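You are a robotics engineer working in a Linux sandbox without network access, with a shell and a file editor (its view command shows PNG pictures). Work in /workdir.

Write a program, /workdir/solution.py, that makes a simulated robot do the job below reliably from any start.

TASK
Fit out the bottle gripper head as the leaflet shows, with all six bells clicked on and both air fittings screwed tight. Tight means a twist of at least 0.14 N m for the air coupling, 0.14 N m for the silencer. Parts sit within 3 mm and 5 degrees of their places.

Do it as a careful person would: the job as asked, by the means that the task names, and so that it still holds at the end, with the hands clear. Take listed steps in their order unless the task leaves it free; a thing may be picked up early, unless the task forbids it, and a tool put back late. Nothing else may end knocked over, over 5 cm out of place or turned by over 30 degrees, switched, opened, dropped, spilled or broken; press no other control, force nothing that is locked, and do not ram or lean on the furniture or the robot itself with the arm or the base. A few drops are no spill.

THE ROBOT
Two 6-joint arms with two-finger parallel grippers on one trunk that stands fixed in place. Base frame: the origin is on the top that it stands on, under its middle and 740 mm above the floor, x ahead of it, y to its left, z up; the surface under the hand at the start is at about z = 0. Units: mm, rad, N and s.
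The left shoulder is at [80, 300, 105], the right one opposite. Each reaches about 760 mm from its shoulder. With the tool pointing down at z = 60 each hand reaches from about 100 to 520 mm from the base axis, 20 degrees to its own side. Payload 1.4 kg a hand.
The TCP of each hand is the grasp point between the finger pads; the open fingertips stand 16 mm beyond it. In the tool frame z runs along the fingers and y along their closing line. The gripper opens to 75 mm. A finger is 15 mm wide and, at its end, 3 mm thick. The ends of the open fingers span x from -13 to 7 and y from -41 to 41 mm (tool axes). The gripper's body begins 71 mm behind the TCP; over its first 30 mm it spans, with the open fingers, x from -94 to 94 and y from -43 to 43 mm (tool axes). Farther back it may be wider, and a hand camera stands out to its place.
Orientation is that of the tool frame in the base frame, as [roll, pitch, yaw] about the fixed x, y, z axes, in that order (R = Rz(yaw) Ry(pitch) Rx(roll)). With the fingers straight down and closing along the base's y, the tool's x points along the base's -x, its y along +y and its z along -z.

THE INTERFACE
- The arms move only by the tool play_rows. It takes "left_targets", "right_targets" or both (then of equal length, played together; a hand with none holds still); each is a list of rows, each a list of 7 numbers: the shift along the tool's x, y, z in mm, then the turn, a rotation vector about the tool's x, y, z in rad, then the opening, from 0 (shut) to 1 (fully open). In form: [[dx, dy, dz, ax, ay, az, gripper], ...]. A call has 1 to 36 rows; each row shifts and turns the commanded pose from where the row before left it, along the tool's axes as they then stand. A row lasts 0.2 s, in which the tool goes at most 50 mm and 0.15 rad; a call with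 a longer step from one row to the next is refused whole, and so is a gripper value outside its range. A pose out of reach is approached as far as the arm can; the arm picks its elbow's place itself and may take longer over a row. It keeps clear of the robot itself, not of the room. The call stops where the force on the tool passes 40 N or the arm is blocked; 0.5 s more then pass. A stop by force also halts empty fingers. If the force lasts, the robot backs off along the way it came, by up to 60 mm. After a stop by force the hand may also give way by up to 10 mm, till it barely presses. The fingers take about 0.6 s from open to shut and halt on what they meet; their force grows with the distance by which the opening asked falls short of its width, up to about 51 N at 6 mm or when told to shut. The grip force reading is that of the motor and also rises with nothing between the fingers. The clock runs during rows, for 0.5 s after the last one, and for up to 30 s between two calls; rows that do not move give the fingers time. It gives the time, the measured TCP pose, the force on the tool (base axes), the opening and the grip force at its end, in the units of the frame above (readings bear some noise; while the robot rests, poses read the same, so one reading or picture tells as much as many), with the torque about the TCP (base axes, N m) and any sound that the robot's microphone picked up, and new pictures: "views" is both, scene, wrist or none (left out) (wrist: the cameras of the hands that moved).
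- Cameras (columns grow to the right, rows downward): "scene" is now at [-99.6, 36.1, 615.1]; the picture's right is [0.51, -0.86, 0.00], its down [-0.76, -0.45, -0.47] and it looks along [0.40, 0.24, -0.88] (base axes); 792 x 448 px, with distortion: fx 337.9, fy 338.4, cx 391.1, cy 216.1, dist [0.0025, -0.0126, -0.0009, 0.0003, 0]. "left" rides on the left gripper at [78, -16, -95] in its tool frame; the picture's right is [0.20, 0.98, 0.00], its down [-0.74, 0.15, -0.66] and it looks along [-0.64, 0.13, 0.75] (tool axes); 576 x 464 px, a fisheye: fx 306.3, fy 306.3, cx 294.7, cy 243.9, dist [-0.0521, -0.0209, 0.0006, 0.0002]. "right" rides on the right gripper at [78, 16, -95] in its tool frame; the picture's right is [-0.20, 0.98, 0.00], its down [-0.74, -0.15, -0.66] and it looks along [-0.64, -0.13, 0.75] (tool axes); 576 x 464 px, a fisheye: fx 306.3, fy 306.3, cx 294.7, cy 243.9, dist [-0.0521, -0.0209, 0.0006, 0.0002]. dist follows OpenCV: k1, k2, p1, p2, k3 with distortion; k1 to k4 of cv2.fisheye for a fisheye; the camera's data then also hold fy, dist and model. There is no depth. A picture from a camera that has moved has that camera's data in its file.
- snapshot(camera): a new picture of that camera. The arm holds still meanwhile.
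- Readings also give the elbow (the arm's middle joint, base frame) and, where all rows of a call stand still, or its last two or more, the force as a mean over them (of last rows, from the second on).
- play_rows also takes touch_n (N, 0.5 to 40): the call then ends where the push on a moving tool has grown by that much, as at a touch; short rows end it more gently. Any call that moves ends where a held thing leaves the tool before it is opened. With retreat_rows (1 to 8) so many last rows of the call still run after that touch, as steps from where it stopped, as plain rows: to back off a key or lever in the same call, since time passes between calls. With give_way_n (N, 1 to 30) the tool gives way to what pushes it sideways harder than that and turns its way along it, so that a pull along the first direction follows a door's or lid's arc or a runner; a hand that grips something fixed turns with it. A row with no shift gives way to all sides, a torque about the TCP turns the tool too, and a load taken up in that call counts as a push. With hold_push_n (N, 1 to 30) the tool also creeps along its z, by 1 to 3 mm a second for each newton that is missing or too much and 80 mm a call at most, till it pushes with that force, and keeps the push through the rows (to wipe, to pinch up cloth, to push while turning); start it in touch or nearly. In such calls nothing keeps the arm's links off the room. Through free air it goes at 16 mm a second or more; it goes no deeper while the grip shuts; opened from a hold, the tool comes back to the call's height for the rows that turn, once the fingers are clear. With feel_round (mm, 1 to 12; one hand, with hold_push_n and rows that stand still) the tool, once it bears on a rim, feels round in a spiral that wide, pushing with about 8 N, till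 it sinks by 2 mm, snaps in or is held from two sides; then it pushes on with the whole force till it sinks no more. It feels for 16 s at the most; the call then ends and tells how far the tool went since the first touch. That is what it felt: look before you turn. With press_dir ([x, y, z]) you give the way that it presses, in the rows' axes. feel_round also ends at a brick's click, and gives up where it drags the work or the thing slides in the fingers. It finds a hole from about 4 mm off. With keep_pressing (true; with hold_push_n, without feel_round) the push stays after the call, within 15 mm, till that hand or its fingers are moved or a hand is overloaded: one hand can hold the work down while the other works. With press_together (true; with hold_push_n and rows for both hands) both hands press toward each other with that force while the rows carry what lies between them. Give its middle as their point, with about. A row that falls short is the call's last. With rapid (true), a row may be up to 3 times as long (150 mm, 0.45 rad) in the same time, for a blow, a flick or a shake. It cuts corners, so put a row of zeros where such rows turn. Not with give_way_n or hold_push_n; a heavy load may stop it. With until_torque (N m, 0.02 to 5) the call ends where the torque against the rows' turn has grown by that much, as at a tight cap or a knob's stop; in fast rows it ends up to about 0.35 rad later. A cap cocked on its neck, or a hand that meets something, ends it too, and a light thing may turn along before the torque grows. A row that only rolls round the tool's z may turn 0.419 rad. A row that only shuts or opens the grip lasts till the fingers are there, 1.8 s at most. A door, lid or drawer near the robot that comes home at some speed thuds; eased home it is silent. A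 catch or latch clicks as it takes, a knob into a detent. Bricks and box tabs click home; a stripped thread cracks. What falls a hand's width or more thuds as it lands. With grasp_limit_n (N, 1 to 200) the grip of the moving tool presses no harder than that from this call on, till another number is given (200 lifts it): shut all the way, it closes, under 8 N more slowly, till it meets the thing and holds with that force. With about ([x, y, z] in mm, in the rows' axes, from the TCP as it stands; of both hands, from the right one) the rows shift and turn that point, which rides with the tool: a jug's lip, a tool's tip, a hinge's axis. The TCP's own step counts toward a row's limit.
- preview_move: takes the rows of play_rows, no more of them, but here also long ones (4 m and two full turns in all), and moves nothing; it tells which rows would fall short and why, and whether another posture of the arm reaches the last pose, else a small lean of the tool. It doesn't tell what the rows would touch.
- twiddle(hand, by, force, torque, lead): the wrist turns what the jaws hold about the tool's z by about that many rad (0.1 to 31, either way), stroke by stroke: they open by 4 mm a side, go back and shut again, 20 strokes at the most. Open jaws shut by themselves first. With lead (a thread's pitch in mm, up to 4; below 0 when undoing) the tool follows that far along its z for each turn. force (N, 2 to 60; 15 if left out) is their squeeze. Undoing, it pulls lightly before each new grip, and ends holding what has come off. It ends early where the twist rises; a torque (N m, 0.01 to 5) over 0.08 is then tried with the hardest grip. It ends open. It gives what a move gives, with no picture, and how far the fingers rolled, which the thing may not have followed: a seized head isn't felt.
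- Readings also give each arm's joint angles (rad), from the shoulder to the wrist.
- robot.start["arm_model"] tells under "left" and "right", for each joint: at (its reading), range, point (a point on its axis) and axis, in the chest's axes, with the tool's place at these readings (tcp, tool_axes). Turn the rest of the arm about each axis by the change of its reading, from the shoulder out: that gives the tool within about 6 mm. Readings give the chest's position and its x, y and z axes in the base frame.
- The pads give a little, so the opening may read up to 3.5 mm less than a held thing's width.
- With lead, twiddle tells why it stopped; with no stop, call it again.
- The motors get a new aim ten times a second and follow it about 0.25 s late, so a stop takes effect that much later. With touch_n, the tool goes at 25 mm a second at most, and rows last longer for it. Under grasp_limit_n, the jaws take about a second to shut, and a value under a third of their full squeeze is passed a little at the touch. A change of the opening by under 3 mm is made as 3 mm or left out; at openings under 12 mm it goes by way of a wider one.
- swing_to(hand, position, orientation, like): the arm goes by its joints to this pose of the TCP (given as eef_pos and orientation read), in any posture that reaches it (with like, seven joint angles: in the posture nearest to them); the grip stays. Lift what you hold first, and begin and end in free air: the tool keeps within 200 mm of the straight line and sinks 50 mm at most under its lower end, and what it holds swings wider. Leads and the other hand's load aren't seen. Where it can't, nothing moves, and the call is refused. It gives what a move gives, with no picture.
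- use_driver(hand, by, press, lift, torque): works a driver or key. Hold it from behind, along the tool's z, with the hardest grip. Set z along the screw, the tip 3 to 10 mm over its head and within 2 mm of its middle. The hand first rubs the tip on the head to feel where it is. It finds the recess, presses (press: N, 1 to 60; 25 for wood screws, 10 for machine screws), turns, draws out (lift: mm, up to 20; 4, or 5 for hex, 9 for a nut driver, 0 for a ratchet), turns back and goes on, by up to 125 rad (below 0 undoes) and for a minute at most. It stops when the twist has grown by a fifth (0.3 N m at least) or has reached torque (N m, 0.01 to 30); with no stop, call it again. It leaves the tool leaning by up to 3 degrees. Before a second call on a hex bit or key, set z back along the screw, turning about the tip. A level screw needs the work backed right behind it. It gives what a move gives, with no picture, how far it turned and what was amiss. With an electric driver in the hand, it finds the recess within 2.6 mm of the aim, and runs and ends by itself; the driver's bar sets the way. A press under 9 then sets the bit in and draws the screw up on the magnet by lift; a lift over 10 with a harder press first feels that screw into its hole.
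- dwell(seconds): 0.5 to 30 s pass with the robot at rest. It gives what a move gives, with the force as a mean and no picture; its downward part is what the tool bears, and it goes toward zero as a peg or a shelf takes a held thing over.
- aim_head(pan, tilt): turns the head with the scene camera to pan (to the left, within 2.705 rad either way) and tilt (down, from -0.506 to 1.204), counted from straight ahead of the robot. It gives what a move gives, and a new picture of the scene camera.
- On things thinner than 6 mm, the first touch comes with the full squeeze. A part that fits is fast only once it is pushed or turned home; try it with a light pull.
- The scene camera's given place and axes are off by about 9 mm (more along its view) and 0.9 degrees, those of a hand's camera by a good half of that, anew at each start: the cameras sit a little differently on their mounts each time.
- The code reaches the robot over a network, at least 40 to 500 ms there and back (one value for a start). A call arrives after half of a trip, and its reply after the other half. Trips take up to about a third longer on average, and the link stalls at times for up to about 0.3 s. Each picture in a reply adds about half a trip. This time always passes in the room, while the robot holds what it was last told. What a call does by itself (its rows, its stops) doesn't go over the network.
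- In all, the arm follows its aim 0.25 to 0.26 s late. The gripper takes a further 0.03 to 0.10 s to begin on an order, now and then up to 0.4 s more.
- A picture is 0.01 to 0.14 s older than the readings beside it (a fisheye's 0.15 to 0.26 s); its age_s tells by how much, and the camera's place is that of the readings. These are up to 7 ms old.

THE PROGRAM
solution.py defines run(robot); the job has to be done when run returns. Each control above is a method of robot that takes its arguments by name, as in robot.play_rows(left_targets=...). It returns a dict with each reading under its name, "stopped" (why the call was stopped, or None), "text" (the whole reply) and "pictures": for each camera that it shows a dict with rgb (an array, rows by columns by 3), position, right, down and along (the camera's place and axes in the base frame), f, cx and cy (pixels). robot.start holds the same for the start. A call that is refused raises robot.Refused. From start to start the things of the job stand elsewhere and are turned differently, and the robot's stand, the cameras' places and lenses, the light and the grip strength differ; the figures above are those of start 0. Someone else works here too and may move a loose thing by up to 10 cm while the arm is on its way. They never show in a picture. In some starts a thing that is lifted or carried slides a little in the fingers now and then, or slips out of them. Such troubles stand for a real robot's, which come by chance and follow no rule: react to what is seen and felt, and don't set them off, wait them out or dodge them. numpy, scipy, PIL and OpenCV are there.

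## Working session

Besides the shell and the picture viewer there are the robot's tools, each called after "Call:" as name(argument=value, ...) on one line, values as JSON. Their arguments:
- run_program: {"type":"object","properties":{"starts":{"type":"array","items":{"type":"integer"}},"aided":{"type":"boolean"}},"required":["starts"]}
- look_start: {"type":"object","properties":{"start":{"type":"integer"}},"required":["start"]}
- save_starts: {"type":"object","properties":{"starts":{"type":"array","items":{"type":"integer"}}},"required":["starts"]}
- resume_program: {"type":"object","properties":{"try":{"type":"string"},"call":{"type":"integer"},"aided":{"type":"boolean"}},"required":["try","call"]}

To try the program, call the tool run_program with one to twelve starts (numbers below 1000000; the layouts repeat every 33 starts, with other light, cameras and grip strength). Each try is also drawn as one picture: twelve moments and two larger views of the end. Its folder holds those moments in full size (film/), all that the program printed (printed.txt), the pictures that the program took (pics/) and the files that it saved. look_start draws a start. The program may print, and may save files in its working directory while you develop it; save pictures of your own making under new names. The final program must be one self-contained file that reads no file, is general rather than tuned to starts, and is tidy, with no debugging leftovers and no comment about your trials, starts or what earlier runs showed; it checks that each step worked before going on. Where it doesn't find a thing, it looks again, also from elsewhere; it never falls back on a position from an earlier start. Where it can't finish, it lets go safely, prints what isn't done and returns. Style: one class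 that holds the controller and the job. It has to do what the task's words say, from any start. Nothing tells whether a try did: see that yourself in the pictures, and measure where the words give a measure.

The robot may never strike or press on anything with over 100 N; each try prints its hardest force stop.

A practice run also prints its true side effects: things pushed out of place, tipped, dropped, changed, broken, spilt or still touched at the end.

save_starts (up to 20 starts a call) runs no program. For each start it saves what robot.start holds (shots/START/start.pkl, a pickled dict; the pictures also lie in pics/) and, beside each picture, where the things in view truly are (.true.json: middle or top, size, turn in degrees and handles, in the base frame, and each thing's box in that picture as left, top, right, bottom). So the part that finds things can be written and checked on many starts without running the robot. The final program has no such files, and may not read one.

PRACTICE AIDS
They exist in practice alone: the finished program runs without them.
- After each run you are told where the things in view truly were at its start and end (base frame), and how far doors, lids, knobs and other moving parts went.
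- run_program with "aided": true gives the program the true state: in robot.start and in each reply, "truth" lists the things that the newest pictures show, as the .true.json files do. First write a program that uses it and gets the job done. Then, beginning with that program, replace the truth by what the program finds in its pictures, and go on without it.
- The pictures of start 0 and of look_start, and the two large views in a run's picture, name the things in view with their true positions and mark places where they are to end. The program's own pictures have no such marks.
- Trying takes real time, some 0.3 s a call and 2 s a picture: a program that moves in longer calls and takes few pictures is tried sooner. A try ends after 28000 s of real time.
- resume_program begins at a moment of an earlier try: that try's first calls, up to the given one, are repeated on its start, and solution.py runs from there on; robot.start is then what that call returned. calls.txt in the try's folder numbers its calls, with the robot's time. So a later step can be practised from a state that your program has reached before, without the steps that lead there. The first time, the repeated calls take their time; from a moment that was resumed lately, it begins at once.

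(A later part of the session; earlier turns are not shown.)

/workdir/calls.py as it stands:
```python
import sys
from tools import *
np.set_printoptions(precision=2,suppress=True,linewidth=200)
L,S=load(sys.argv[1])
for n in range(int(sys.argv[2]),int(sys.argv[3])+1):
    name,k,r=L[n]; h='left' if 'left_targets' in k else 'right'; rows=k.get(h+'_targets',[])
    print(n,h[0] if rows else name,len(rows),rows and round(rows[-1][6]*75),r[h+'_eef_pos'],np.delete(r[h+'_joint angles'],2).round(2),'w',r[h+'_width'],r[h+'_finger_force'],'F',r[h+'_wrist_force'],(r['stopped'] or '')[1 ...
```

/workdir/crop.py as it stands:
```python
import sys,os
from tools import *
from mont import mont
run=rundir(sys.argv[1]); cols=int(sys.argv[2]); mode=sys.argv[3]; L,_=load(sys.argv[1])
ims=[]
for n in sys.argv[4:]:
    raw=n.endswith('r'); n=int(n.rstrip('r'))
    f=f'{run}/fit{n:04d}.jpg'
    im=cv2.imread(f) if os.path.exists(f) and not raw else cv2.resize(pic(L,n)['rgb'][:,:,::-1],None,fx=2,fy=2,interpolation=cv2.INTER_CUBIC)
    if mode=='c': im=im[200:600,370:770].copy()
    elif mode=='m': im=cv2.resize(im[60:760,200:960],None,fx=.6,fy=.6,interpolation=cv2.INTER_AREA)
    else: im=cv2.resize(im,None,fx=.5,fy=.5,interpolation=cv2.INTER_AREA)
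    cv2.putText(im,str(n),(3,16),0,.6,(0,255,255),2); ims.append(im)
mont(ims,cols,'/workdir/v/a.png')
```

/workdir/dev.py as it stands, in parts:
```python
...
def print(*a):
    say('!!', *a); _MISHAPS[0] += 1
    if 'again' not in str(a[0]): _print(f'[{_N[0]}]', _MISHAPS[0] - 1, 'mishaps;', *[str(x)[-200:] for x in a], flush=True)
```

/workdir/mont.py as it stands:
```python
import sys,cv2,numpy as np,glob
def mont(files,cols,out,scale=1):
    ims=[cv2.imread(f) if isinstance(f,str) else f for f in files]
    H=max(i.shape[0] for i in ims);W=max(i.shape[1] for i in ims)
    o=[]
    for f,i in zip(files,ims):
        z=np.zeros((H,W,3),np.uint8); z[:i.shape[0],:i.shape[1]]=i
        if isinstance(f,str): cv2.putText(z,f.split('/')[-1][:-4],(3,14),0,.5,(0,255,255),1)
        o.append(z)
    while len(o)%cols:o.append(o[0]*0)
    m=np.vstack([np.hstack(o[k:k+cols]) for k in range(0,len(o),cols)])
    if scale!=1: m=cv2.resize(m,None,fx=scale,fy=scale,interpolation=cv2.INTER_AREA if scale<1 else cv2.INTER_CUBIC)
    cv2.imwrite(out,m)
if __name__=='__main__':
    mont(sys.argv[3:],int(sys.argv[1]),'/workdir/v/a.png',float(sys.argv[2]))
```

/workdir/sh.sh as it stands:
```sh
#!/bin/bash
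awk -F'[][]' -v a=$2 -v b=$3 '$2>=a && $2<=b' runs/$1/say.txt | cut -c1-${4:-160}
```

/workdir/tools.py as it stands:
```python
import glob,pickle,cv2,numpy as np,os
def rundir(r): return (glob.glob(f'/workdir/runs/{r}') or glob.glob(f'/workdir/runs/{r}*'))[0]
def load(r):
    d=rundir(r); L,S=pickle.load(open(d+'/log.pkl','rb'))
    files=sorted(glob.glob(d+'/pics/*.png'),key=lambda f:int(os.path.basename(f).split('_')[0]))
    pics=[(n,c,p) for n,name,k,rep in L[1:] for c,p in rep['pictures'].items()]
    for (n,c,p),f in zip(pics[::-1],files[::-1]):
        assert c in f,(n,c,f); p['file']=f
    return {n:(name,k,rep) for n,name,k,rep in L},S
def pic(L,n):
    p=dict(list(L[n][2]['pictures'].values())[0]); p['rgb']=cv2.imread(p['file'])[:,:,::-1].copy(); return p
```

```bash
cd /workdir && for a in "0 366 380" "0 604 614" "6 572 592" "19 433 444" "19 484 495" "8 136 146" "8 440 449" "22 493 502"; do set -- $a; echo "=== $a"; ./sh.sh 018_start$1 $(($2-6)) $3 150 | grep -v '\[(\|^\[[0-9]*\] [a-z]* \[\]'; python3 calls.py 018_start$1 $(($2+3)) $(($3-3)) | cut -c1-150; done
```

```text
=== 0 366 380
[360]    press off [-0.4 -0.3 -5.9] [-0.2 -0.4 -0. ] F [0.6, 0.3, 18.7] Mz 0.01 w 53.0 51.3 snap 
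[361]    eased off [ 0.1 -0.7 -5.3] [-0.1 -0.1 -0. ] F [-4.3, 1.5, 5.3] Mz 0.01 w 53.0 50.8  
[364]   sits (0.84, array([-0.56,  0.01,  0.24,  0.01,  0.21, -0.  ]))
[364] bell left cost -7.3 [253. 593.   1.] 0 -> [41.26 82.52  0.  ] lean 9 t 636.7
[368]   pick (0.77, array([-0.86, -1.63,  0.29]))
[371]   grip 51.7 50.9 [-0.8   1.13  0.43]
[373] stopped: stopped in row 5 (left hand): the held thing left the tool; the commanded pose is now the measured one
[373] !! Trying again: a move was stopped: stopped in row 5 (left hand): the held thing left the tool; the commanded pose is now the measured one
[378] bell left cost -7.3 [ 78. 460.   0.] 0 -> [41.26 82.52  0.  ] lean 9 t 657.4
369 l 3 71 [243.2, 582.5, 52.7] [-0.97  0.32  1.73  0.96  1.64  0.05] w 70.9 0.1 F [0.1, 1.1, 1.3]  
370 l 1 71 [242.3, 584.0, 46.3] [-0.97  0.32  1.75  0.93  1.64  0.05] w 70.9 0.1 F [0.2, 0.0, -0.1]  
371 l 1 0 [242.4, 584.8, 46.1] [-0.98  0.33  1.75  0.93  1.64  0.04] w 51.7 50.9 F [-0.5, -1.0, -0.2]  
372 l 1 0 [242.3, 583.9, 58.3] [-0.97  0.31  1.71  0.98  1.64  0.04] w 51.7 50.6 F [-0.4, 0.6, -1.5]  
373 l 5 0 [244.1, 583.6, 143.3] [-0.97  0.3   1.4   1.31  1.64  0.05] w 0.0 39.1 F [-1.3, -0.6, -0.2] (left hand): the held thing left the tool; the c
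374 l 2 0 [244.2, 583.7, 143.4] [-0.97  0.3   1.4   1.31  1.64  0.05] w 0.0 39.0 F [-0.2, -1.3, -0.4]  
375 l 1 12 [244.1, 583.7, 143.4] [-0.97  0.3   1.4   1.31  1.64  0.05] w 12.0 0.1 F [-0.3, -0.7, 0.7]  
376 l 3 12 [244.6, 583.5, 161.5] [-0.97  0.3   1.31  1.38  1.64  0.05] w 12.0 0.1 F [-1.6, -1.6, -0.7]  
377 l 8 12 [193.2, 611.7, 154.4] [-1.32  0.29  1.39  1.36  1.42  0.62] w 12.0 0.1 F [0.5, 2.4, 0.9]  
=== 0 604 614
[599]    down off [ 1.  -1.8 -1.3] [-0.3 -0.3 -0.2] F [-0.8, 1.9, 2.0] Mz 0.01 w 25.6 51.2  
[601] silencer left cost -4.2 [253.  -8.   0.] 0 -> [   0. -146.    0.] lean 9 t 1039.0
[605]   pick (0.97, array([ 1.72, -0.32, -3.23]))
[608]   grip 25.4 51.0 [0.51 0.06 0.8 ]
[610] stopped: stopped in row 6 (left hand): the held thing left the tool; the commanded pose is now the measured one
[610] !! Trying again: a move was stopped: stopped in row 6 (left hand): the held thing left the tool; the commanded pose is now the measured one
607 l 1 44 [250.6, -4.7, 22.6] [ 1.03  0.43  1.7   0.87  1.59 -0.04] w 44.6 0.1 F [-0.5, -0.3, 0.8]  
608 l 1 0 [250.8, -4.4, 22.2] [ 1.02  0.43  1.7   0.87  1.58 -0.05] w 25.4 51.0 F [-0.7, -1.7, 2.5]  
609 l 1 0 [250.8, -3.3, 33.0] [ 1.02  0.41  1.68  0.91  1.58 -0.05] w 25.4 51.3 F [-0.7, -0.8, -1.2]  
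610 l 6 0 [252.9, -2.4, 145.5] [ 1.02  0.38  1.28  1.34  1.58 -0.06] w 0.0 39.7 F [-0.7, 2.1, -1.1] (left hand): the held thing left the tool; the com
611 l 2 0 [252.9, -2.4, 145.7] [ 1.02  0.38  1.28  1.34  1.58 -0.06] w 0.0 39.3 F [0.2, 0.1, -0.4]  
=== 6 572 592
[567] search [734. 656.  20.] 1.0 {'silencer': 1}
[569] search [557. 166.  20.] 1.0 {'silencer': 1}
[571] search [558. 306.  20.] 1.0 {'silencer': 1}
[573] search [663. 446.  20.] 2.0 {'silencer': 1}
[575] silencer no plan, missing 1
[576] search [ 450. -358.   20.] 1.0 {'silencer': 1}
[577] search [103. 553.  20.] 1.0 {'silencer': 1}
[578] search [ 170. -498.   20.] 1.0 {'silencer': 1}
[580] search [208. 587.  20.] 1.0 {'silencer': 1}
[583] search [349. 657.  20.] 2.0 {'silencer': 1}
[585] search [138. 447.  20.] 1.0 {'silencer': 1}
[586] stopped: stopped in row 8 (left hand): the held thing left the tool; the commanded pose is now the measured one
[586] heard: thud
[586] !! Trying again: a swing was stopped: stopped in row 8 (left hand): the held thing left the tool; the commanded pose is now the measured one
[590] silencer left cost 17.2 [177. 532.  12.] 90 -> [169.  47.  20.] lean 35 t 1132.9
575 l 1 44 [550.3, 366.1, 170.0] [-0.17  0.41  1.26  0.78  1.46 -0.07] w 47.3 20.0 F [2.2, -0.3, 1.3]  
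576 l 22 44 [-70.5, 589.4, 277.0] [-2.    0.    1.24  1.37  1.55 -0.  ] w 47.3 19.0 F [-0.2, -0.6, -1.6]  
577 aim_head 0 [] [-70.5, -587.2, 284.6] [-2.   -0.    1.21  1.38  1.57  0.  ] w 63.1 0.0 F [0.8, 0.2, -0.5]  
578 aim_head 0 [] [-70.5, -587.2, 284.6] [-2.   -0.    1.21  1.38  1.57  0.  ] w 63.1 0.1 F [-0.1, 1.2, 0.6]  
579 r 9 63 [166.2, -447.2, 195.4] [-0.96 -0.62  2.    1.22  1.55 -0.04] w 63.1 0.1 F [0.7, -0.4, 1.1]  
580 r 1 63 [166.1, -446.5, 195.3] [-0.96 -0.62  2.01  1.22  1.55 -0.04] w 63.1 0.0 F [0.7, -0.6, 1.0]  
581 r 9 63 [-69.4, -584.8, 285.4] [-2.   -0.01  1.21  1.39  1.56 -0.  ] w 63.1 0.0 F [0.2, 1.3, -0.9]  
582 l 11 44 [204.1, 557.3, 178.1] [-0.98  0.04  1.56  1.31  1.59 -0.44] w 47.1 19.9 F [0.9, 0.8, 1.0]  
583 l 1 44 [204.1, 557.3, 177.9] [-0.98  0.04  1.56  1.31  1.59 -0.44] w 47.1 20.0 F [1.5, 1.4, 0.5]  
584 l 4 44 [323.8, 594.3, 171.0] [-0.8   0.28  1.33  1.13  1.72  0.17] w 47.1 19.4 F [-3.1, -2.2, -1.7]  
585 l 1 44 [324.3, 594.6, 170.9] [-0.8   0.28  1.33  1.13  1.72  0.17] w 47.1 19.5 F [-1.3, 0.3, -1.1]  
586 l 10 44 [176.9, 483.5, 168.0] [-1.31 -0.33  1.97  1.24  1.3   0.54] w 44.4 0.0 F [0.0, 1.4, 0.9] (left hand): the held thing left the tool; the co
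587 l 2 44 [176.8, 483.5, 168.0] [-1.31 -0.33  1.97  1.24  1.31  0.54] w 44.4 0.0 F [0.7, 0.7, -0.7]  
588 l 1 56 [176.9, 483.5, 167.9] [-1.31 -0.33  1.97  1.24  1.31  0.54] w 56.3 0.0 F [0.3, 0.1, 0.6]  
589 l 2 56 [158.8, 425.2, 155.1] [-1.22 -0.8   2.26  1.17  1.42  0.59] w 56.3 0.0 F [1.1, 0.0, 1.3]  
=== 19 433 444
[429]   sits (0.91, array([-0.36,  0.14,  0.47,  0.02,  0.02,  0.  ]))
[429] bell left cost 8.5 [492. 767.   1.] 0 -> [235. 588.  41.] lean 46 t 750.1
[433]   pick (0.91, array([-2.58, -0.44,  0.93]))
[436]   grip 52.8 51.6 [-1.32 -0.48  0.05]
[439] stopped: stopped in row 11 (left hand): the held thing left the tool; the commanded pose is now the measured one
[439] heard: thud
[439] !! Trying again: a swing was stopped: stopped in row 11 (left hand): the held thing left the tool; the commanded pose is now the measured one
[443] bell left cost -5.0 [270. 610.   1.] 0 -> [-41.26  82.52   0.  ] lean 9 t 773.6
436 l 1 0 [490.8, 768.2, 59.6] [-0.84  0.9   1.    0.36  1.52 -0.  ] w 52.8 51.6 F [1.8, 2.3, -0.4]  
437 l 1 0 [490.2, 768.0, 71.4] [-0.84  0.9   0.96  0.4   1.52 -0.  ] w 52.8 51.6 F [-0.1, 1.3, -0.9]  
438 l 5 0 [470.5, 743.1, 175.9] [-0.84  0.76  0.78  0.71  1.53 -0.  ] w 52.8 51.8 F [2.7, 2.3, 0.6]  
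439 l 12 0 [260.5, 612.6, 189.9] [-1.   -0.22  1.98  0.5   1.58  0.04] w 0.0 37.4 F [0.9, 0.2, 0.9]  (left hand): the held thing left the tool; the co
440 l 2 0 [260.7, 612.3, 189.7] [-1.   -0.22  1.98  0.5   1.58  0.04] w 0.0 36.8 F [1.1, 0.2, -0.2]  
441 l 1 12 [260.9, 612.2, 189.6] [-1.   -0.22  1.98  0.5   1.58  0.04] w 12.0 0.1 F [0.1, -0.2, -0.8]  
=== 19 484 495
[479]    down off [ 0.1 -0.1 -0.4] [-0.   0.  -0.1] F [-0.7, 0.8, -0.4] Mz -0.01 w 26.0 52.6  T
[481] coupling left cost 14.0 [229. -31.  13.] 90 -> [293. 541.  22.] lean 38 t 829.1
[485]   pick (0.93, array([-0.49,  1.84, -0.39]))
[488]   grip 25.8 52.3 [-0.98  0.4   0.73]
[490] stopped: stopped in row 4 (left hand): the held thing left the tool; the commanded pose is now the measured one
[490] !! Trying again: a move was stopped: stopped in row 4 (left hand): the held thing left the tool; the commanded pose is now the measured one
487 l 1 44 [204.5, -46.8, 27.2] [1.35 0.3  1.92 0.72 2.2  1.39] w 45.0 0.1 F [-0.2, 0.0, 1.5]  
488 l 1 0 [204.5, -46.4, 26.7] [1.35 0.3  1.92 0.72 2.2  1.39] w 25.8 52.3 F [0.4, 1.4, 1.7]  
489 l 1 0 [204.0, -46.4, 37.1] [1.35 0.29 1.89 0.76 2.2  1.39] w 25.8 52.3 F [0.7, 0.3, -1.9]  
490 l 6 0 [205.7, -45.6, 110.8] [1.34 0.22 1.67 1.04 2.2  1.38] w 0.0 37.5 F [-0.7, 1.1, -1.4] (left hand): the held thing left the tool; the comman 
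491 l 2 0 [205.5, -45.7, 110.6] [1.34 0.22 1.67 1.04 2.2  1.38] w 0.0 37.2 F [0.7, 0.2, 0.5]  
492 l 1 12 [205.4, -45.8, 110.5] [1.34 0.22 1.67 1.04 2.2  1.38] w 12.0 0.1 F [-0.3, 0.0, 0.0]  
=== 8 136 146
[132]   pick (0.97, array([ 2.9 , -1.92,  1.99]))
[136]   grip 12.2 53.5 [-2.38  0.12  0.38]
[141]   held [0.67, 0.87] [ 2.02  0.51 -1.56  0.13 -5.67 -0.09]
[143]    down off [-0.5 -0.6 54.5] [-0.2 -0.1  0. ] F [0.4, 0.7, -0.1] Mz 0.01 w 12.2 53.8  
[143] !! Trying again: a pin does not come down to the table
139 r 18 0 [169.4, -116.0, 165.2] [ 1.02 -0.68  2.22  0.92  1.55 -0.01] w 12.2 54.0 F [1.4, 0.1, 1.0]  
140 r 4 0 [168.8, -114.6, 92.8] [ 1.03 -0.73  2.52  0.66  1.56  0.01] w 12.2 53.5 F [0.6, 0.8, 0.6]  
141 r 1 0 [168.8, -114.6, 92.7] [ 1.03 -0.73  2.52  0.66  1.56  0.01] w 12.2 53.7 F [-0.2, 0.0, 0.7]  
142 r 4 0 [168.7, -114.0, 92.5] [ 1.03 -0.73  2.52  0.65  1.56  0.01] w 12.2 53.9 F [-1.4, -0.2, 1.2]  
143 r 15 0 [168.6, -114.0, 92.4] [ 1.03 -0.73  2.52  0.65  1.56  0.01] w 12.2 53.8 F [0.4, 0.7, -0.1]  
=== 8 440 449
[437]   pick (0.9, array([-0.06,  0.86,  0.35]))
[440]   grip 25.8 53.9 [ 1.39 -0.39  0.74]
[445]   held [0.5, 0.58] [ 0.09  0.16 -1.08 -0.1  -0.21 -0.24]
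[447]    down off [-0.5  0.7 10.5] [ 0.4  0.  -0. ] F [0.5, -0.2, 0.2] Mz -0.01 w 25.8 54.0  
[447] !! Trying again: a coupling does not come down to the table
443 l 27 0 [171.8, -5.7, 159.1] [ 1.6   0.29  1.56  1.4   2.16 -0.91] w 25.8 53.6 F [-0.3, 0.7, -0.5]  
444 l 4 0 [172.7, -4.3, 81.5] [ 1.57  0.53  1.56  1.4   2.08 -0.98] w 25.8 54.0 F [-0.6, 1.6, -0.9]  
445 l 1 0 [172.8, -4.4, 81.5] [ 1.57  0.53  1.56  1.4   2.08 -0.98] w 25.8 53.8 F [-1.0, 1.3, -0.1]  
446 l 5 0 [169.8, -4.2, 32.9] [ 1.57  0.61  1.65  1.25  2.06 -0.98] w 25.8 53.7 F [0.4, 0.9, 0.8]  
=== 22 493 502
[489]   pick (0.85, array([ 1.85, -1.1 ,  4.19]))
[492]   grip 52.6 55.8 [-0.33  0.5   0.81]
[497]   held [0.72, 0.74] [-0.47 -0.31  0.65 -0.04 -0.08 -0.01]
[500]    down off [-247.4  -23.3   58.8] [  -4.3   -0.4 -105.1] F [0.1, -0.2, -0.3] Mz -0.02 w 52.6 55.8  
[500] !! Trying again: a bell does not come down to the table
496 l 15 0 [-135.5, 12.8, 107.3] [ 2.28  0.48  1.32  1.39  1.66 -0.56] w 52.6 55.4 F [0.0, 0.1, -1.2]  
497 l 1 0 [-135.5, 12.8, 107.4] [ 2.28  0.48  1.32  1.39  1.66 -0.56] w 52.6 55.9 F [-0.3, -0.3, -1.0]  
498 l 19 0 [-135.6, 12.7, 107.4] [ 2.28  0.48  1.32  1.39  1.66 -0.56] w 52.6 55.8 F [-0.2, -0.4, -0.3]  
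499 l 36 0 [-135.6, 12.7, 107.5] [ 2.28  0.48  1.32  1.39  1.66 -0.56] w 52.6 55.3 F [-0.3, -1.0, -0.8]  
```

```bash
cd /workdir && rm -f v/a.png; python3 crop.py 018_start7 3 m 212 220 227 231 239 244; python3 calls.py 018_start7 213 238 | cut -c1-130; python3 - <<'EOF'
from tools import *
for r,n in (('018_start27',144),('018_start8',142),('018_start22',498),('018_start8',446)):
    L,S=load(r); print(r,n,[l for l in L[n][2]['text'].split('\n') if not l.startswith(('left_','right_','chest','head','time'))], [k for k in L[n][2] if not k.startswith(('left_','right_'))])
EOF
```

```text
213 r 3 23 [582.2, -338.1, 51.5] [-0.07  0.81  0.99  0.91  1.65  0.22] w 22.6 0.1 F [2.3, -0.4, 0.3]  
214 r 1 23 [581.9, -337.2, 49.3] [-0.06  0.8   1.02  0.88  1.65  0.21] w 22.6 0.1 F [3.2, 0.3, -0.2]  
215 r 1 0 [581.9, -337.1, 49.8] [-0.06  0.8   1.02  0.88  1.65  0.21] w 4.0 60.2 F [2.4, 0.3, 0.2]  
216 r 1 0 [582.6, -337.9, 65.1] [-0.07  0.79  0.97  0.93  1.65  0.21] w 4.0 59.7 F [3.0, -0.3, -0.7]  
217 r 5 0 [544.0, -334.8, 169.5] [-0.06  0.69  0.74  1.28  1.65  0.21] w 3.9 59.9 F [0.6, -0.5, -0.8]  
218 r 13 0 [365.2, -88.4, 172.5] [0.61 0.15 1.49 1.06 1.6  0.11] w 3.9 60.2 F [2.0, 1.2, 0.4]  
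219 r 3 0 [365.8, -87.5, 134.8] [0.61 0.14 1.66 0.9  1.6  0.11] w 3.9 59.8 F [1.9, 0.7, 0.7]  
220 r 1 0 [365.8, -87.5, 134.8] [0.61 0.14 1.66 0.9  1.6  0.11] w 3.9 59.7 F [1.3, 0.6, 0.3]  
221 r 1 0 [365.6, -87.6, 128.5] [0.62 0.14 1.67 0.89 1.63 0.11] w 3.9 59.1 F [1.4, 1.2, 0.1]  
222 r 1 0 [365.8, -86.0, 125.4] [0.63 0.15 1.67 0.88 1.64 0.11] w 3.9 60.5 F [-0.7, -0.3, -0.2]  
223 r 6 0 [365.5, -86.6, 105.1] [0.63 0.16 1.74 0.81 1.64 0.11] w 3.9 60.0 F [-1.2, -1.5, -1.2] (right hand): the force on the too
224 r 3 0 [365.6, -87.4, 92.7] [0.63 0.16 1.79 0.76 1.65 0.12] w 3.9 60.1 F [0.7, -1.2, 1.4]  
225 r 1 13 [366.9, -89.6, 91.7] [0.62 0.16 1.79 0.76 1.65 0.11] w 12.9 0.0 F [0.9, 0.1, 1.3]  
226 r 2 13 [368.0, -88.2, 128.7] [0.62 0.15 1.66 0.89 1.65 0.11] w 12.9 0.0 F [0.5, -0.8, -0.9]  
227 r 1 13 [368.0, -88.1, 128.8] [0.62 0.15 1.66 0.89 1.65 0.11] w 12.9 0.1 F [0.0, 0.3, -0.7]  
228 r 3 23 [368.9, -87.0, 171.8] [0.62 0.17 1.47 1.06 1.65 0.11] w 22.9 0.0 F [-2.1, -1.9, -1.1]  
229 r 5 23 [547.5, -128.7, 176.0] [0.34 0.62 0.88 1.02 1.62 0.1 ] w 22.9 0.1 F [-3.2, -1.5, 0.0]  
230 r 4 23 [592.9, -109.0, 94.2] [0.35 0.83 0.85 0.85 1.62 0.1 ] w 22.9 0.1 F [-3.7, -1.3, -1.6]  
231 r 1 23 [593.2, -109.1, 94.6] [0.35 0.83 0.85 0.85 1.62 0.1 ] w 22.9 0.2 F [-2.6, -1.9, -1.4]  
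232 r 3 23 [594.9, -106.2, 63.0] [0.35 0.82 1.   0.71 1.62 0.11] w 22.9 0.1 F [1.2, 0.0, 1.3]  
233 r 1 23 [595.1, -105.4, 58.4] [0.35 0.8  1.04 0.66 1.61 0.11] w 22.9 0.1 F [0.3, -0.3, 8.0]  
234 r 1 23 [594.6, -105.6, 56.5] [0.35 0.81 1.04 0.66 1.62 0.11] w 22.9 0.3 F [-2.3, -0.8, 5.2]  
235 r 1 23 [595.0, -106.9, 56.4] [0.35 0.82 1.02 0.68 1.62 0.11] w 22.9 0.0 F [-2.8, -0.6, 4.9]  
236 r 1 23 [594.2, -107.0, 55.0] [0.35 0.82 1.04 0.67 1.62 0.11] w 22.9 0.1 F [0.4, -0.4, 7.0]  
237 r 1 0 [594.3, -106.7, 54.7] [0.35 0.81 1.04 0.66 1.61 0.11] w 12.2 60.0 F [0.5, 0.4, 7.4]  
238 r 2 0 [594.3, -106.8, 54.8] [0.35 0.81 1.04 0.66 1.61 0.11] w 12.1 59.8 F [0.1, 0.1, 8.5]  
018_start27 144 ["right hand out of reach, approached as far as the arm can: row 1 (row 1: the arm would meet the robot's body; short by 23.0 mm and 0.0 rad)", "right joints allow a turn about the tool's z of: [1.745, 0.0]"] ['stopped', 'text', 'time', 'right hand out of reach, approached as far as the arm can', "right joints allow a turn about the tool's z of", 'chest position', 'chest axes', 'head pan, tilt', 'pictures']
018_start8 142 ["right hand out of reach, approached as far as the arm can: row 1 (row 1: the arm would meet the robot's body; short by 13.0 mm and 0.0 rad)", "right joints allow a turn about the tool's z of: [2.269, 0.0]"] ['stopped', 'text', 'time', 'right hand out of reach, approached as far as the arm can', "right joints allow a turn about the tool's z of", 'chest position', 'chest axes', 'head pan, tilt', 'pictures']
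018_start22 498 ["left hand out of reach, approached as far as the arm can: row 1 (row 1: the arm would meet the robot's body; short by 15.0 mm and 0.105 rad)", "left joints allow a turn about the tool's z of: [0.175, 0.0]"] ['stopped', 'text', 'time', 'left hand out of reach, approached as far as the arm can', "left joints allow a turn about the tool's z of", 'chest position', 'chest axes', 'head pan, tilt', 'pictures']
018_start8 446 ["left joints allow a turn about the tool's z of: [0.0, -1.92]"] ['stopped', 'text', 'time', "left joints allow a turn about the tool's z of", 'chest position', 'chest axes', 'head pan, tilt', 'pictures']Traceback (most recent call last):
  File "/workdir/crop.py", line 9, in <module>
    im=cv2.imread(f) if os.path.exists(f) and not raw else cv2.resize(pic(L,n)['rgb'][:,:,::-1],None,fx=2,fy=2,interpolation=cv2.INTER_CUBIC)
                                                                      ~~~^^^^^
  File "/workdir/tools.py", line 11, in pic
    p=dict(list(L[n][2]['pictures'].values())[0]); p['rgb']=cv2.imread(p['file'])[:,:,::-1].copy(); return p
           ~~~~~~~~~~~~~~~~~~~~~~~~~~~~~~~~~~^^^
IndexError: list index out of range
```

View /workdir/v/a.png

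```text
The path /workdir/v/a.png does not exist. Please provide a valid path.
```

```bash
cd /workdir && rm -f v/a.png; python3 crop.py 018_start7 3 m 212 220r 227r 231r 240r 244r;  python3 calls.py 018_start8 440 452 | cut -c1-130; ./sh.sh 018_start6 505 560 150 | grep -v stroke
```

```text
440 l 1 0 [323.4, 539.3, 16.0] [-0.75  0.04  2.34  0.1   1.54 -0.02] w 25.8 53.9 F [0.9, 2.1, 0.5]  
441 l 1 0 [323.7, 539.7, 29.6] [-0.75  0.01  2.31  0.15  1.54 -0.02] w 25.8 54.2 F [0.4, -0.6, -1.7]  
442 l 6 0 [324.9, 540.3, 157.2] [-0.75 -0.1   1.89  0.69  1.54 -0.02] w 25.8 54.1 F [0.9, 0.2, -1.9]  
443 l 27 0 [171.8, -5.7, 159.1] [ 1.6   0.29  1.56  1.4   2.16 -0.91] w 25.8 53.6 F [-0.3, 0.7, -0.5]  
444 l 4 0 [172.7, -4.3, 81.5] [ 1.57  0.53  1.56  1.4   2.08 -0.98] w 25.8 54.0 F [-0.6, 1.6, -0.9]  
445 l 1 0 [172.8, -4.4, 81.5] [ 1.57  0.53  1.56  1.4   2.08 -0.98] w 25.8 53.8 F [-1.0, 1.3, -0.1]  
446 l 5 0 [169.8, -4.2, 32.9] [ 1.57  0.61  1.65  1.25  2.06 -0.98] w 25.8 53.7 F [0.4, 0.9, 0.8]  
447 l 4 0 [169.7, -4.3, 32.7] [ 1.57  0.61  1.65  1.25  2.06 -0.98] w 25.8 54.0 F [0.5, -0.2, 0.2]  
448 l 2 0 [169.7, -4.3, 32.6] [ 1.57  0.61  1.65  1.25  2.06 -0.98] w 25.8 54.4 F [0.4, 0.5, -0.3]  
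449 l 1 0 [170.2, -4.6, 54.6] [ 1.57  0.57  1.6   1.32  2.06 -0.98] w 25.8 53.8 F [-0.6, -0.9, -1.3]  
450 l 5 0 [171.2, -4.3, 157.7] [ 1.6   0.3   1.55  1.41  2.15 -0.92] w 25.8 54.2 F [0.3, 1.1, -1.0]  
451 l 1 0 [173.0, -3.7, 159.7] [ 1.6   0.29  1.57  1.39  2.17 -0.92] w 25.8 54.3 F [0.5, -0.9, 0.2]  
452 l 4 0 [174.6, -4.1, 82.5] [ 1.57  0.52  1.56  1.39  2.08 -0.98] w 25.8 53.8 F [0.3, 1.9, 0.1]  
[510] stopped: stopped in row 8 (left hand): the torque grew by the amount asked; the commanded pose is now the measured one
[516]   twists [0.26 0.18 0.34]
[519]   sits (0.93, array([ 0.64,  0.15,  0.14,  0.02,  0.03, -0.  ]))
[519] silencer left cost 1.6 [275. 247.  11.] 90 -> [402. 407.  21.] lean 3 t 970.8
[523]   pick (0.74, array([-2.81,  0.77,  0.58]))
[526]   grip 48.3 51.9 [-0.6   0.85  1.75]
[531]   held [0.63, 0.77] [ 0.36 -0.55 -1.04 -0.57  3.55 -1.14]
[533]    down off [-1.   0.3 -0.9] [ 0.1  0.3 -0.1] F [-0.1, 0.0, 0.3] Mz -0.03 w 48.3 51.9  
[535] silencer left cost 16.8 [391. 428.  13.] 92 -> [169.  47.  20.] lean 35 t 1005.9
[539]   pick (0.24, array([10.89, 17.99,  0.47]))
[539] search [418. 412.  20.] 1.0 {'silencer': 1}
[540] search [418. 412.  20.] 1.0 {'silencer': 1}
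[543] search [ 135. -533.   20.] 1.0 {'silencer': 1}
[544] search [ 135. -533.   20.] 1.0 {'silencer': 1}
[547] search [313. 412.  20.] 1.0 {'silencer': 1}
[550] search [418. 482.  20.] 2.0 {'silencer': 1}
[552] search [453. 587.  20.] 2.0 {'silencer': 1}
[554] search [557. 236.  20.] 1.0 {'silencer': 1}
[556] search [  -4. -322.   20.] 1.0 {'silencer': 1}
[558] search [ 68. 413.  20.] 1.0 {'silencer': 1}
[560] search [ 68. 518.  20.] 2.0 {'silencer': 1}Traceback (most recent call last):
  File "/workdir/crop.py", line 9, in <module>
    im=cv2.imread(f) if os.path.exists(f) and not raw else cv2.resize(pic(L,n)['rgb'][:,:,::-1],None,fx=2,fy=2,interpolation=cv2.INTER_CUBIC)
                                                                      ~~~^^^^^
  File "/workdir/tools.py", line 11, in pic
    p=dict(list(L[n][2]['pictures'].values())[0]); p['rgb']=cv2.imread(p['file'])[:,:,::-1].copy(); return p
           ~~~~~~~~~~~~~~~~~~~~~~~~~~~~~~~~~~^^^
IndexError: list index out of range
```

View /workdir/v/a.png

```text
The path /workdir/v/a.png does not exist. Please provide a valid path.
```

```bash
cd /workdir; ls; wc -l src/*.py; cat src/a_head.py src/b_geom.py
```

```text
build.py
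calls.py
cams5.pkl
core.py
crop.py
dev.py
dump.py
e1.py
e2.py
e3.py
ed.py
fake.py
kin.py
lib0.py
mont.py
off.py
p1.py
par5.pkl
pics
plates.pkl
q1.py
q2.py
q3.py
q4.py
q5.py
r1.py
r2.py
r3.py
r4.py
runs
s1.py
s2.py
s3.py
s4.py
s5.py
s6.py
sh.sh
shots
solution.py
src
src_bak1
src_bak2
src_bak3
st.py
start0
t1.py
t2.py
t3.py
t4.py
t5.py
t6.py
t7.py
t8.py
t9.py
tools.py
v
vis0.py
vis1.py
x0.py
x1.py
x2.py
x3.py
x4.py
x5.py
x6.py
x7.py
  113 src/a_head.py
  141 src/b_geom.py
  393 src/c_vision.py
  169 src/d_room.py
  441 src/e_job.py
  169 src/f_job.py
  329 src/g_job.py
    4 src/z_run.py
 1759 total
"""Fits out the bottle gripper head: six pins, six sleeves, six bells, the air coupling, the silencer.

The arms' readings are some degrees off, so each arm is first calibrated against the head's plate with
its own camera. Parts are then found by colour, measured by fitting their outlines, and steered home
by eye. Lengths are in mm, angles in rad; a pose is a 4 x 4 matrix.
"""
from itertools import product
from types import SimpleNamespace as Record

import cv2
import numpy as np
from scipy.spatial.transform import Rotation

# ---------------------------------------------------------------- the robot

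SIDE = {"left": 1, "right": -1}
JOINT_LOW = np.array([-2.583, -1.536, 0.035, -1.536, 0.035, -2.059])
JOINT_HIGH = np.array([3.019, 2.059, 3.054, 1.536, 3.107, 2.059])
FULL_OPENING = 75.0
# A finger from its tip up: tool z, tool x of its swept back edge, thickness.
FINGER = np.array([(15.5, -5.2, 2.7), (5, -14, 4.6), (-4, -22, 6.3), (-13, -30, 8), (-30, -45, 15),
                   (-45, -65, 22), (-55, -88, 25), (-70, -90, 25)])
FINGER_FRONT = 6.0
PAD = 8.0  # tool z of the point between the pads that a part is gripped at
LOOKING, CRUISING = 80.0, 160.0  # heights of the tool for a close look at the table, and on its way
LEEWAY = 0.08
YAWS = np.arange(24) * np.pi / 12
LEANS = np.array([-0.62, -0.2, 0.0, 0.17, 0.35, 0.52, 0.68, 0.82])
PARKED = np.array([-2.0, 0.0, 1.2, 1.4, 1.57, 0.0])
TUCKED = np.array([0.0, -0.3, 1.6, 1.4, 1.57, 0.0])
# Its outline as the hand's camera sees it, from the back edge round the tip: x, y beyond the pad, z.
FINGERTIP = np.array([(-22.17, 0.31, -3.96), (-5.21, 0.1, 14.74), (5.22, 0.25, 15.07), (6.01, 2.74, 15.08),
                      (5.88, 7.79, -12.29), (5.82, 21.51, -45.01)])
# An arm's errors: joint zeros, base shift and tilt, camera shift and tilt, sag of four joints per N m.
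ARM_MEAN = np.r_[np.zeros(18), np.radians([0.03, 0.15, 0.2, 0.5])]
ARM_SPREAD = np.r_[np.radians([1.2, 1.2, 1.2, 2.5, 2.5, 2.5]), [12.0, 12.0, 4.0], np.radians([1.0, 1.2, 1.0]),
                   [3.5] * 3, np.radians([0.4] * 3), np.radians([0.06, 0.12, 0.3, 0.4])]

# The feet of the mast and of an arm as posts (x, y, radius, top), and the leaning mast as balls (x, y, z, radius).
MAST_FOOT = np.array([(0, 0, 54, 15), (0, 0, 48, 70), (0, 0, 30, 130)])
ARM_FOOT = np.array([(0, 0, 50, 160)] + [(0, y, 40, 9) for y in (-68, -36, 36, 68)])
MAST = np.linspace((0, 0, 110, 20), (-160, 0, 560, 20), 18)

# ---------------------------------------------------------------- the kit

# The plate is bolted to a bench that stands before a wall; the bench's corners in the plate's frame.
BENCH = np.array([(-375, -650), (475, 650)])
PLATE_HALF = (74.2, 169.3)
PLATE_TOP = 33.7
RIM_TOP = 57.9
PORT_TOP = 38.6
STUD_TOP = 50.1
SOCKETS = [np.array([x, y, 0.0]) for x in (41.26, -41.26) for y in (82.52, 0.0, -82.52)]
FEET = [(x, y, 20, 18) for x in (86, -86) for y in (117, -117)]
PORTS = {"coupling": np.array([0.0, 146.0, 0.0]), "silencer": np.array([0.0, -146.0, 0.0])}

# An edge is sought in brightness (either way round) or where a colour, or darkness, ends.
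BRIGHTNESS, BLUE, RED, YELLOW, GREEN, DARK = range(6)


def solid(colour, tubes=(), rings=(), walls=(), inner=()):
    """A turned body: tubes (r, bore, z0, z1) hide things; rings (r, z) and walls (r0, z0, r1, z1) give
    its outline, and inner rings (r, z) show as brightness edges."""
    return Record(colour=colour, tubes=tubes, rings=rings, walls=walls, inner=inner)


SOCKET = solid(BRIGHTNESS, [(22.5, 20.1, PLATE_TOP, RIM_TOP)], walls=[(22.9, 36, 22.9, 55)],
               inner=[(22.5, RIM_TOP), (20.1, RIM_TOP), (22.9, PLATE_TOP)])
AIR_HOLE = solid(DARK, rings=[(2.75, 34.0)])
STUD = solid(YELLOW, [(4.9, 0, PORT_TOP, STUD_TOP)], [(4.9, STUD_TOP)], [(4.9, 41, 4.9, 48)])
PORT = {kind: solid(colour, [(15.8, 0, 34.0, PORT_TOP)], [(15.8, 34.0), (16.1, PORT_TOP)])
        for kind, colour in (("coupling", GREEN), ("silencer", DARK))}
SHAPE = {
    "pin": [solid(BLUE, [(18.85, 0, 3.6, 4.2), (6.37, 0, 4.2, 33.5), (5, 0, 33.5, 35.6)],
                  [(18.85, 3.6), (18.85, 4.2), (6.37, 33.5), (5, 35.6)], [(6.37, 7, 6.37, 32)])],
    "sleeve": [solid(RED, [(18.83, 15, 1.5, 4), (18, 15, 4, 30), (18.83, 15.9, 30, 32.6), (18, 15.9, 32.6, 33.9)],
                     [(18.83, 1.5), (18.83, 32.6)], [(18, 6, 18, 28)], [(15.9, 33.9)])],
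    "bell": [solid(YELLOW, [(26.5, 24.15, 0.3, 49.25)], [(26.6, 0.3), (26.7, 49.25)],
                   [(26.55, 2, 26.55, 47)], [(24.15, 49.8)])],
    "coupling": [solid(GREEN, [(13.4, 0, 0.3, 22)], [(13.4, 0.3), (13.4, 22)], [(13.4, 2, 13.4, 20)]),
                 solid(YELLOW, [(6.8, 0, 22, 28.7), (4.8, 0, 28.7, 35), (5.5, 0, 35, 38), (4.3, 0, 38, 43.5)],
                       [(6.8, 22), (6.8, 28.7), (5.5, 35), (5.5, 38), (4.3, 43.5)],
                       [(6.8, 23, 6.8, 27.7), (4.8, 29.7, 4.8, 34), (5.5, 35.5, 5.5, 37.5), (4.3, 39, 4.3, 42.5)])],
    "silencer": [solid(DARK, [(13.4, 0, 0.3, 22)], [(13.4, 0.3), (13.4, 22)], [(13.4, 2, 13.4, 20)]),
                 solid(RED, [(11, 0, 22, 23), (9.5, 0, 23, 34), (8.1, 0, 34, 46)], [(8.1, 46)], [(11, 24, 8.3, 45)])],
}


def grasp(height, width, aside=0.0, shut=0.0):
    """A grip at some height of a part's axis, or so far aside of it: the width there, and the opening that holds it."""
    return Record(height=height, width=width, aside=aside, shut=shut)


# For each kind of part: radius, height; height and radius of its coloured mark; its grips when standing and when
# lying; the height of its seat, and how far over that it is let go or rests, and comes clear; its tilt and height
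# when it lies. A soft sleeve stays round only when it is taken by its wall.
PART = {
    "pin": Record(radius=19, height=36, mark=(10, 13), upright=grasp(28, 12.8), across=grasp(19, 12.8),
                  seat=34.0, rest=0.0, depth=25, lying=(1.97, 19.0)),
    "sleeve": Record(radius=19, height=34, mark=(17, 20), upright=grasp(32, 5.0, aside=15.8), across=grasp(17, 37.5, shut=22),
                     seat=39.0, rest=5.0, depth=32, lying=(1.571, 19.0)),
    "bell": Record(radius=27, height=50, mark=(25, 29), upright=grasp(36, 53.0), across=grasp(25, 53.0),
                   seat=46.2, rest=3.0, depth=27, lying=(1.571, 27.0)),
    "coupling": Record(radius=14, height=44, mark=(11, 14), upright=grasp(16, 26.5), across=grasp(13, 26.5),
                       seat=38.6, rest=5.5, depth=12, lying=(1.571, 13.6)),
    "silencer": Record(radius=14, height=46, mark=(34, 11), upright=grasp(16, 26.5), across=grasp(13, 26.5),
                       seat=38.6, rest=5.5, depth=12, lying=(1.571, 13.6)),
}
TIGHT = 0.25  # N m beyond the free-running twist, well over the 0.14 that is asked
LAYERS = ("pin", "sleeve", "bell")
# The leaflet stands behind the plate: half width, length, lean, and its usual place in the plate's frame.
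LEAFLET_HALF, LEAFLET_LENGTH, LEAFLET_LEAN, LEAFLET_PLACE = 212.0, 301.0, 0.54, (243.0, 0.0, 0.0)

# ---------------------------------------------------------------- poses and kinematics


def pose(position=(0, 0, 0), turn=(0, 0, 0)):
    """Pose(s) from positions and rotation vectors."""
    position, turn = np.broadcast_arrays(np.asarray(position, float), np.asarray(turn, float))
    T = np.zeros(position.shape[:-1] + (4, 4))
    T[..., :3, :3] = Rotation.from_rotvec(np.array(turn)).as_matrix()
    T[..., :3, 3], T[..., 3, 3] = position, 1
    return T


def hinge(axis, angle, position=(0, 0, 0)):
    """Pose(s) turned about the x, y or z axis (0, 1, 2)."""
    i, j = (axis + 1) % 3, (axis + 2) % 3
    T = np.zeros(np.shape(angle) + (4, 4))
    T[..., i, i] = T[..., j, j] = np.cos(angle)
    T[..., j, i], T[..., i, j] = np.sin(angle), -np.sin(angle)
    T[..., axis, axis], T[..., 3, 3], T[..., :3, 3] = 1, 1, position
    return T


def inverse(T):
    return np.linalg.inv(T)


def twist(T):
    """Shift and rotation vector of pose(s)."""
    return np.concatenate([T[..., :3, 3], Rotation.from_matrix(T[..., :3, :3]).as_rotvec()], -1)


def untwist(x):
    return pose(x[..., :3], x[..., 3:])


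def carry(T, points):
    return np.asarray(points) @ np.swapaxes(T[..., :3, :3], -1, -2) + (T[:3, 3] if T.ndim == 2 else T[:, None, :3, 3])


def unit(v):
    return v / (np.linalg.norm(v, axis=-1, keepdims=True) + 1e-12)


def spread(shift, degrees):
    """Covariance of a twist."""
    return np.diag(np.r_[np.broadcast_to(shift, 3), np.radians(np.broadcast_to(degrees, 3))] ** 2)


def seen_from(T, covariance):
    """The covariance of a twist in the frame T, in the frame that T is given in."""
    R = T[:3, :3]
    A = np.block([[R, np.cross(T[:3, 3], R.T).T], [np.zeros((3, 3)), R]])
    return A @ covariance @ A.T


def above(T, height):
    return pose((0, 0, height)) @ T


def righted(T):
    """The pose with its z axis tipped upright the shortest way."""
    axis = unit(np.cross(T[:3, 2], (0, 0, 1)))
    return pose(T[:3, 3], axis * np.arccos(np.clip(T[2, 2], -1, 1))) @ pose(-T[:3, 3]) @ T


def shoulder(hand):
    return np.array([60.0, 300.0 * SIDE[hand], 105.0])


def links(hand, q):
    """Frames of shoulder, elbow, wrist pitch, wrist centre and tool for joint angles (..., 6)."""
    s = SIDE[hand]
    upper = hinge(2, -s * q[..., 0], shoulder(hand)) @ hinge(1, q[..., 1], (20, 0, 0))
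    fore = upper @ hinge(1, q[..., 2], (0, 0, 264))
    pitch = fore @ hinge(1, q[..., 3], (-60, 0, 245))
    wrist = pitch @ hinge(0, s * (np.pi / 2 - q[..., 4]), (0, 0, 74))
    return upper, fore, pitch, wrist, wrist @ hinge(2, -s * q[..., 5]) @ hinge(2, 0, (44, 0, 166.3))


def joints(hand, T):
    """Joint angles for tool pose(s); NaN beyond the arm's length."""
    s = SIDE[hand]
    w = (T @ [-44, 0, -166.3, 1])[..., :3] - shoulder(hand)
    yaw = np.arctan2(w[..., 1], w[..., 0])
    A = hinge(2, -yaw) @ T
    swing = -np.arcsin(np.clip(A[..., 1, 2], -1, 1))
    pitch = np.arctan2(A[..., 0, 2], A[..., 2, 2]) % (2 * np.pi)
    C = hinge(0, -swing) @ hinge(1, -pitch) @ A
    r = np.hypot(w[..., 0], w[..., 1]) - 20 - 74 * np.sin(pitch)
    z = w[..., 2] - 74 * np.cos(pitch)
    fore = np.hypot(245, 60)
    cosine = (r * r + z * z - 264 ** 2 - fore ** 2) / (2 * 264 * fore)
    bend = np.arccos(np.where(abs(cosine) < 1, cosine, np.nan))
    lift = np.arctan2(r, z) - np.arctan2(fore * np.sin(bend), 264 + fore * np.cos(bend))
    elbow = bend + np.arctan2(60, 245)
    return np.stack([-s * yaw, lift, elbow, pitch - lift - elbow, np.pi / 2 - s * swing,
                     -s * np.arctan2(C[..., 1, 0], C[..., 0, 0])], -1)


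def slack(q):
    """How far the arm is from being stretched out; 150 mm count as a radian."""
    return np.nan_to_num((515 - 516 * np.cos(np.maximum(q[..., 2] - 0.24, 0) / 2)) / 150, nan=-1.0)


def leeway(q):
    """How far joint angles stay from their limits."""
    return np.fmin(np.minimum(q - JOINT_LOW, JOINT_HIGH - q).min(-1), slack(q))


def sagging(hand, q, errors):
    """True less read joint angles: zero errors and the sag under the arm's own weight."""
    upper, fore, pitch, wrist, tool = links(hand, q)
    at = [T[..., :3, 3] for T in (upper, fore, pitch, wrist)]
    axes = [upper[..., :3, 1]] * 3 + [-SIDE[hand] * wrist[..., :3, 0]]
    centres = [(at[0] + at[1]) / 2, (at[1] + at[2]) / 2, 0.3 * at[2] + 0.7 * at[3], at[3] + 54 * tool[..., :3, 2]]
    weights = [12.7, 9.8, 4.4, 9.8]
    offset = np.zeros(np.shape(q)) + errors[:6]
    for j in range(4):
        lever = sum(w * (c - at[j]) for w, c in zip(weights[j:], centres[j:])) / 1000
        offset[..., j + 1] += errors[18 + j] * (lever[..., 0] * axes[j][..., 1] - lever[..., 1] * axes[j][..., 0])
    return offset


def footing(hand, errors):
    """How the arm's base truly stands."""
    return pose(shoulder(hand) + errors[6:9], errors[9:12]) @ pose(-shoulder(hand))


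def true_tool(hand, q, errors):
    return footing(hand, errors) @ links(hand, q + sagging(hand, q, errors))[-1]


def camera_mount(hand, errors):
    s = SIDE[hand]
    down, along = unit(np.array([-0.7385, 0.1528 * s, -0.6567])), unit(np.array([-0.643, 0.1333 * s, 0.7542]))
    right = unit(np.cross(down, along))
    T = pose(np.array([78, -16 * s, -95]) + errors[12:15], errors[15:18])
    T[:3, :3] = T[:3, :3] @ np.column_stack([right, np.cross(along, right), along])
    return T
```

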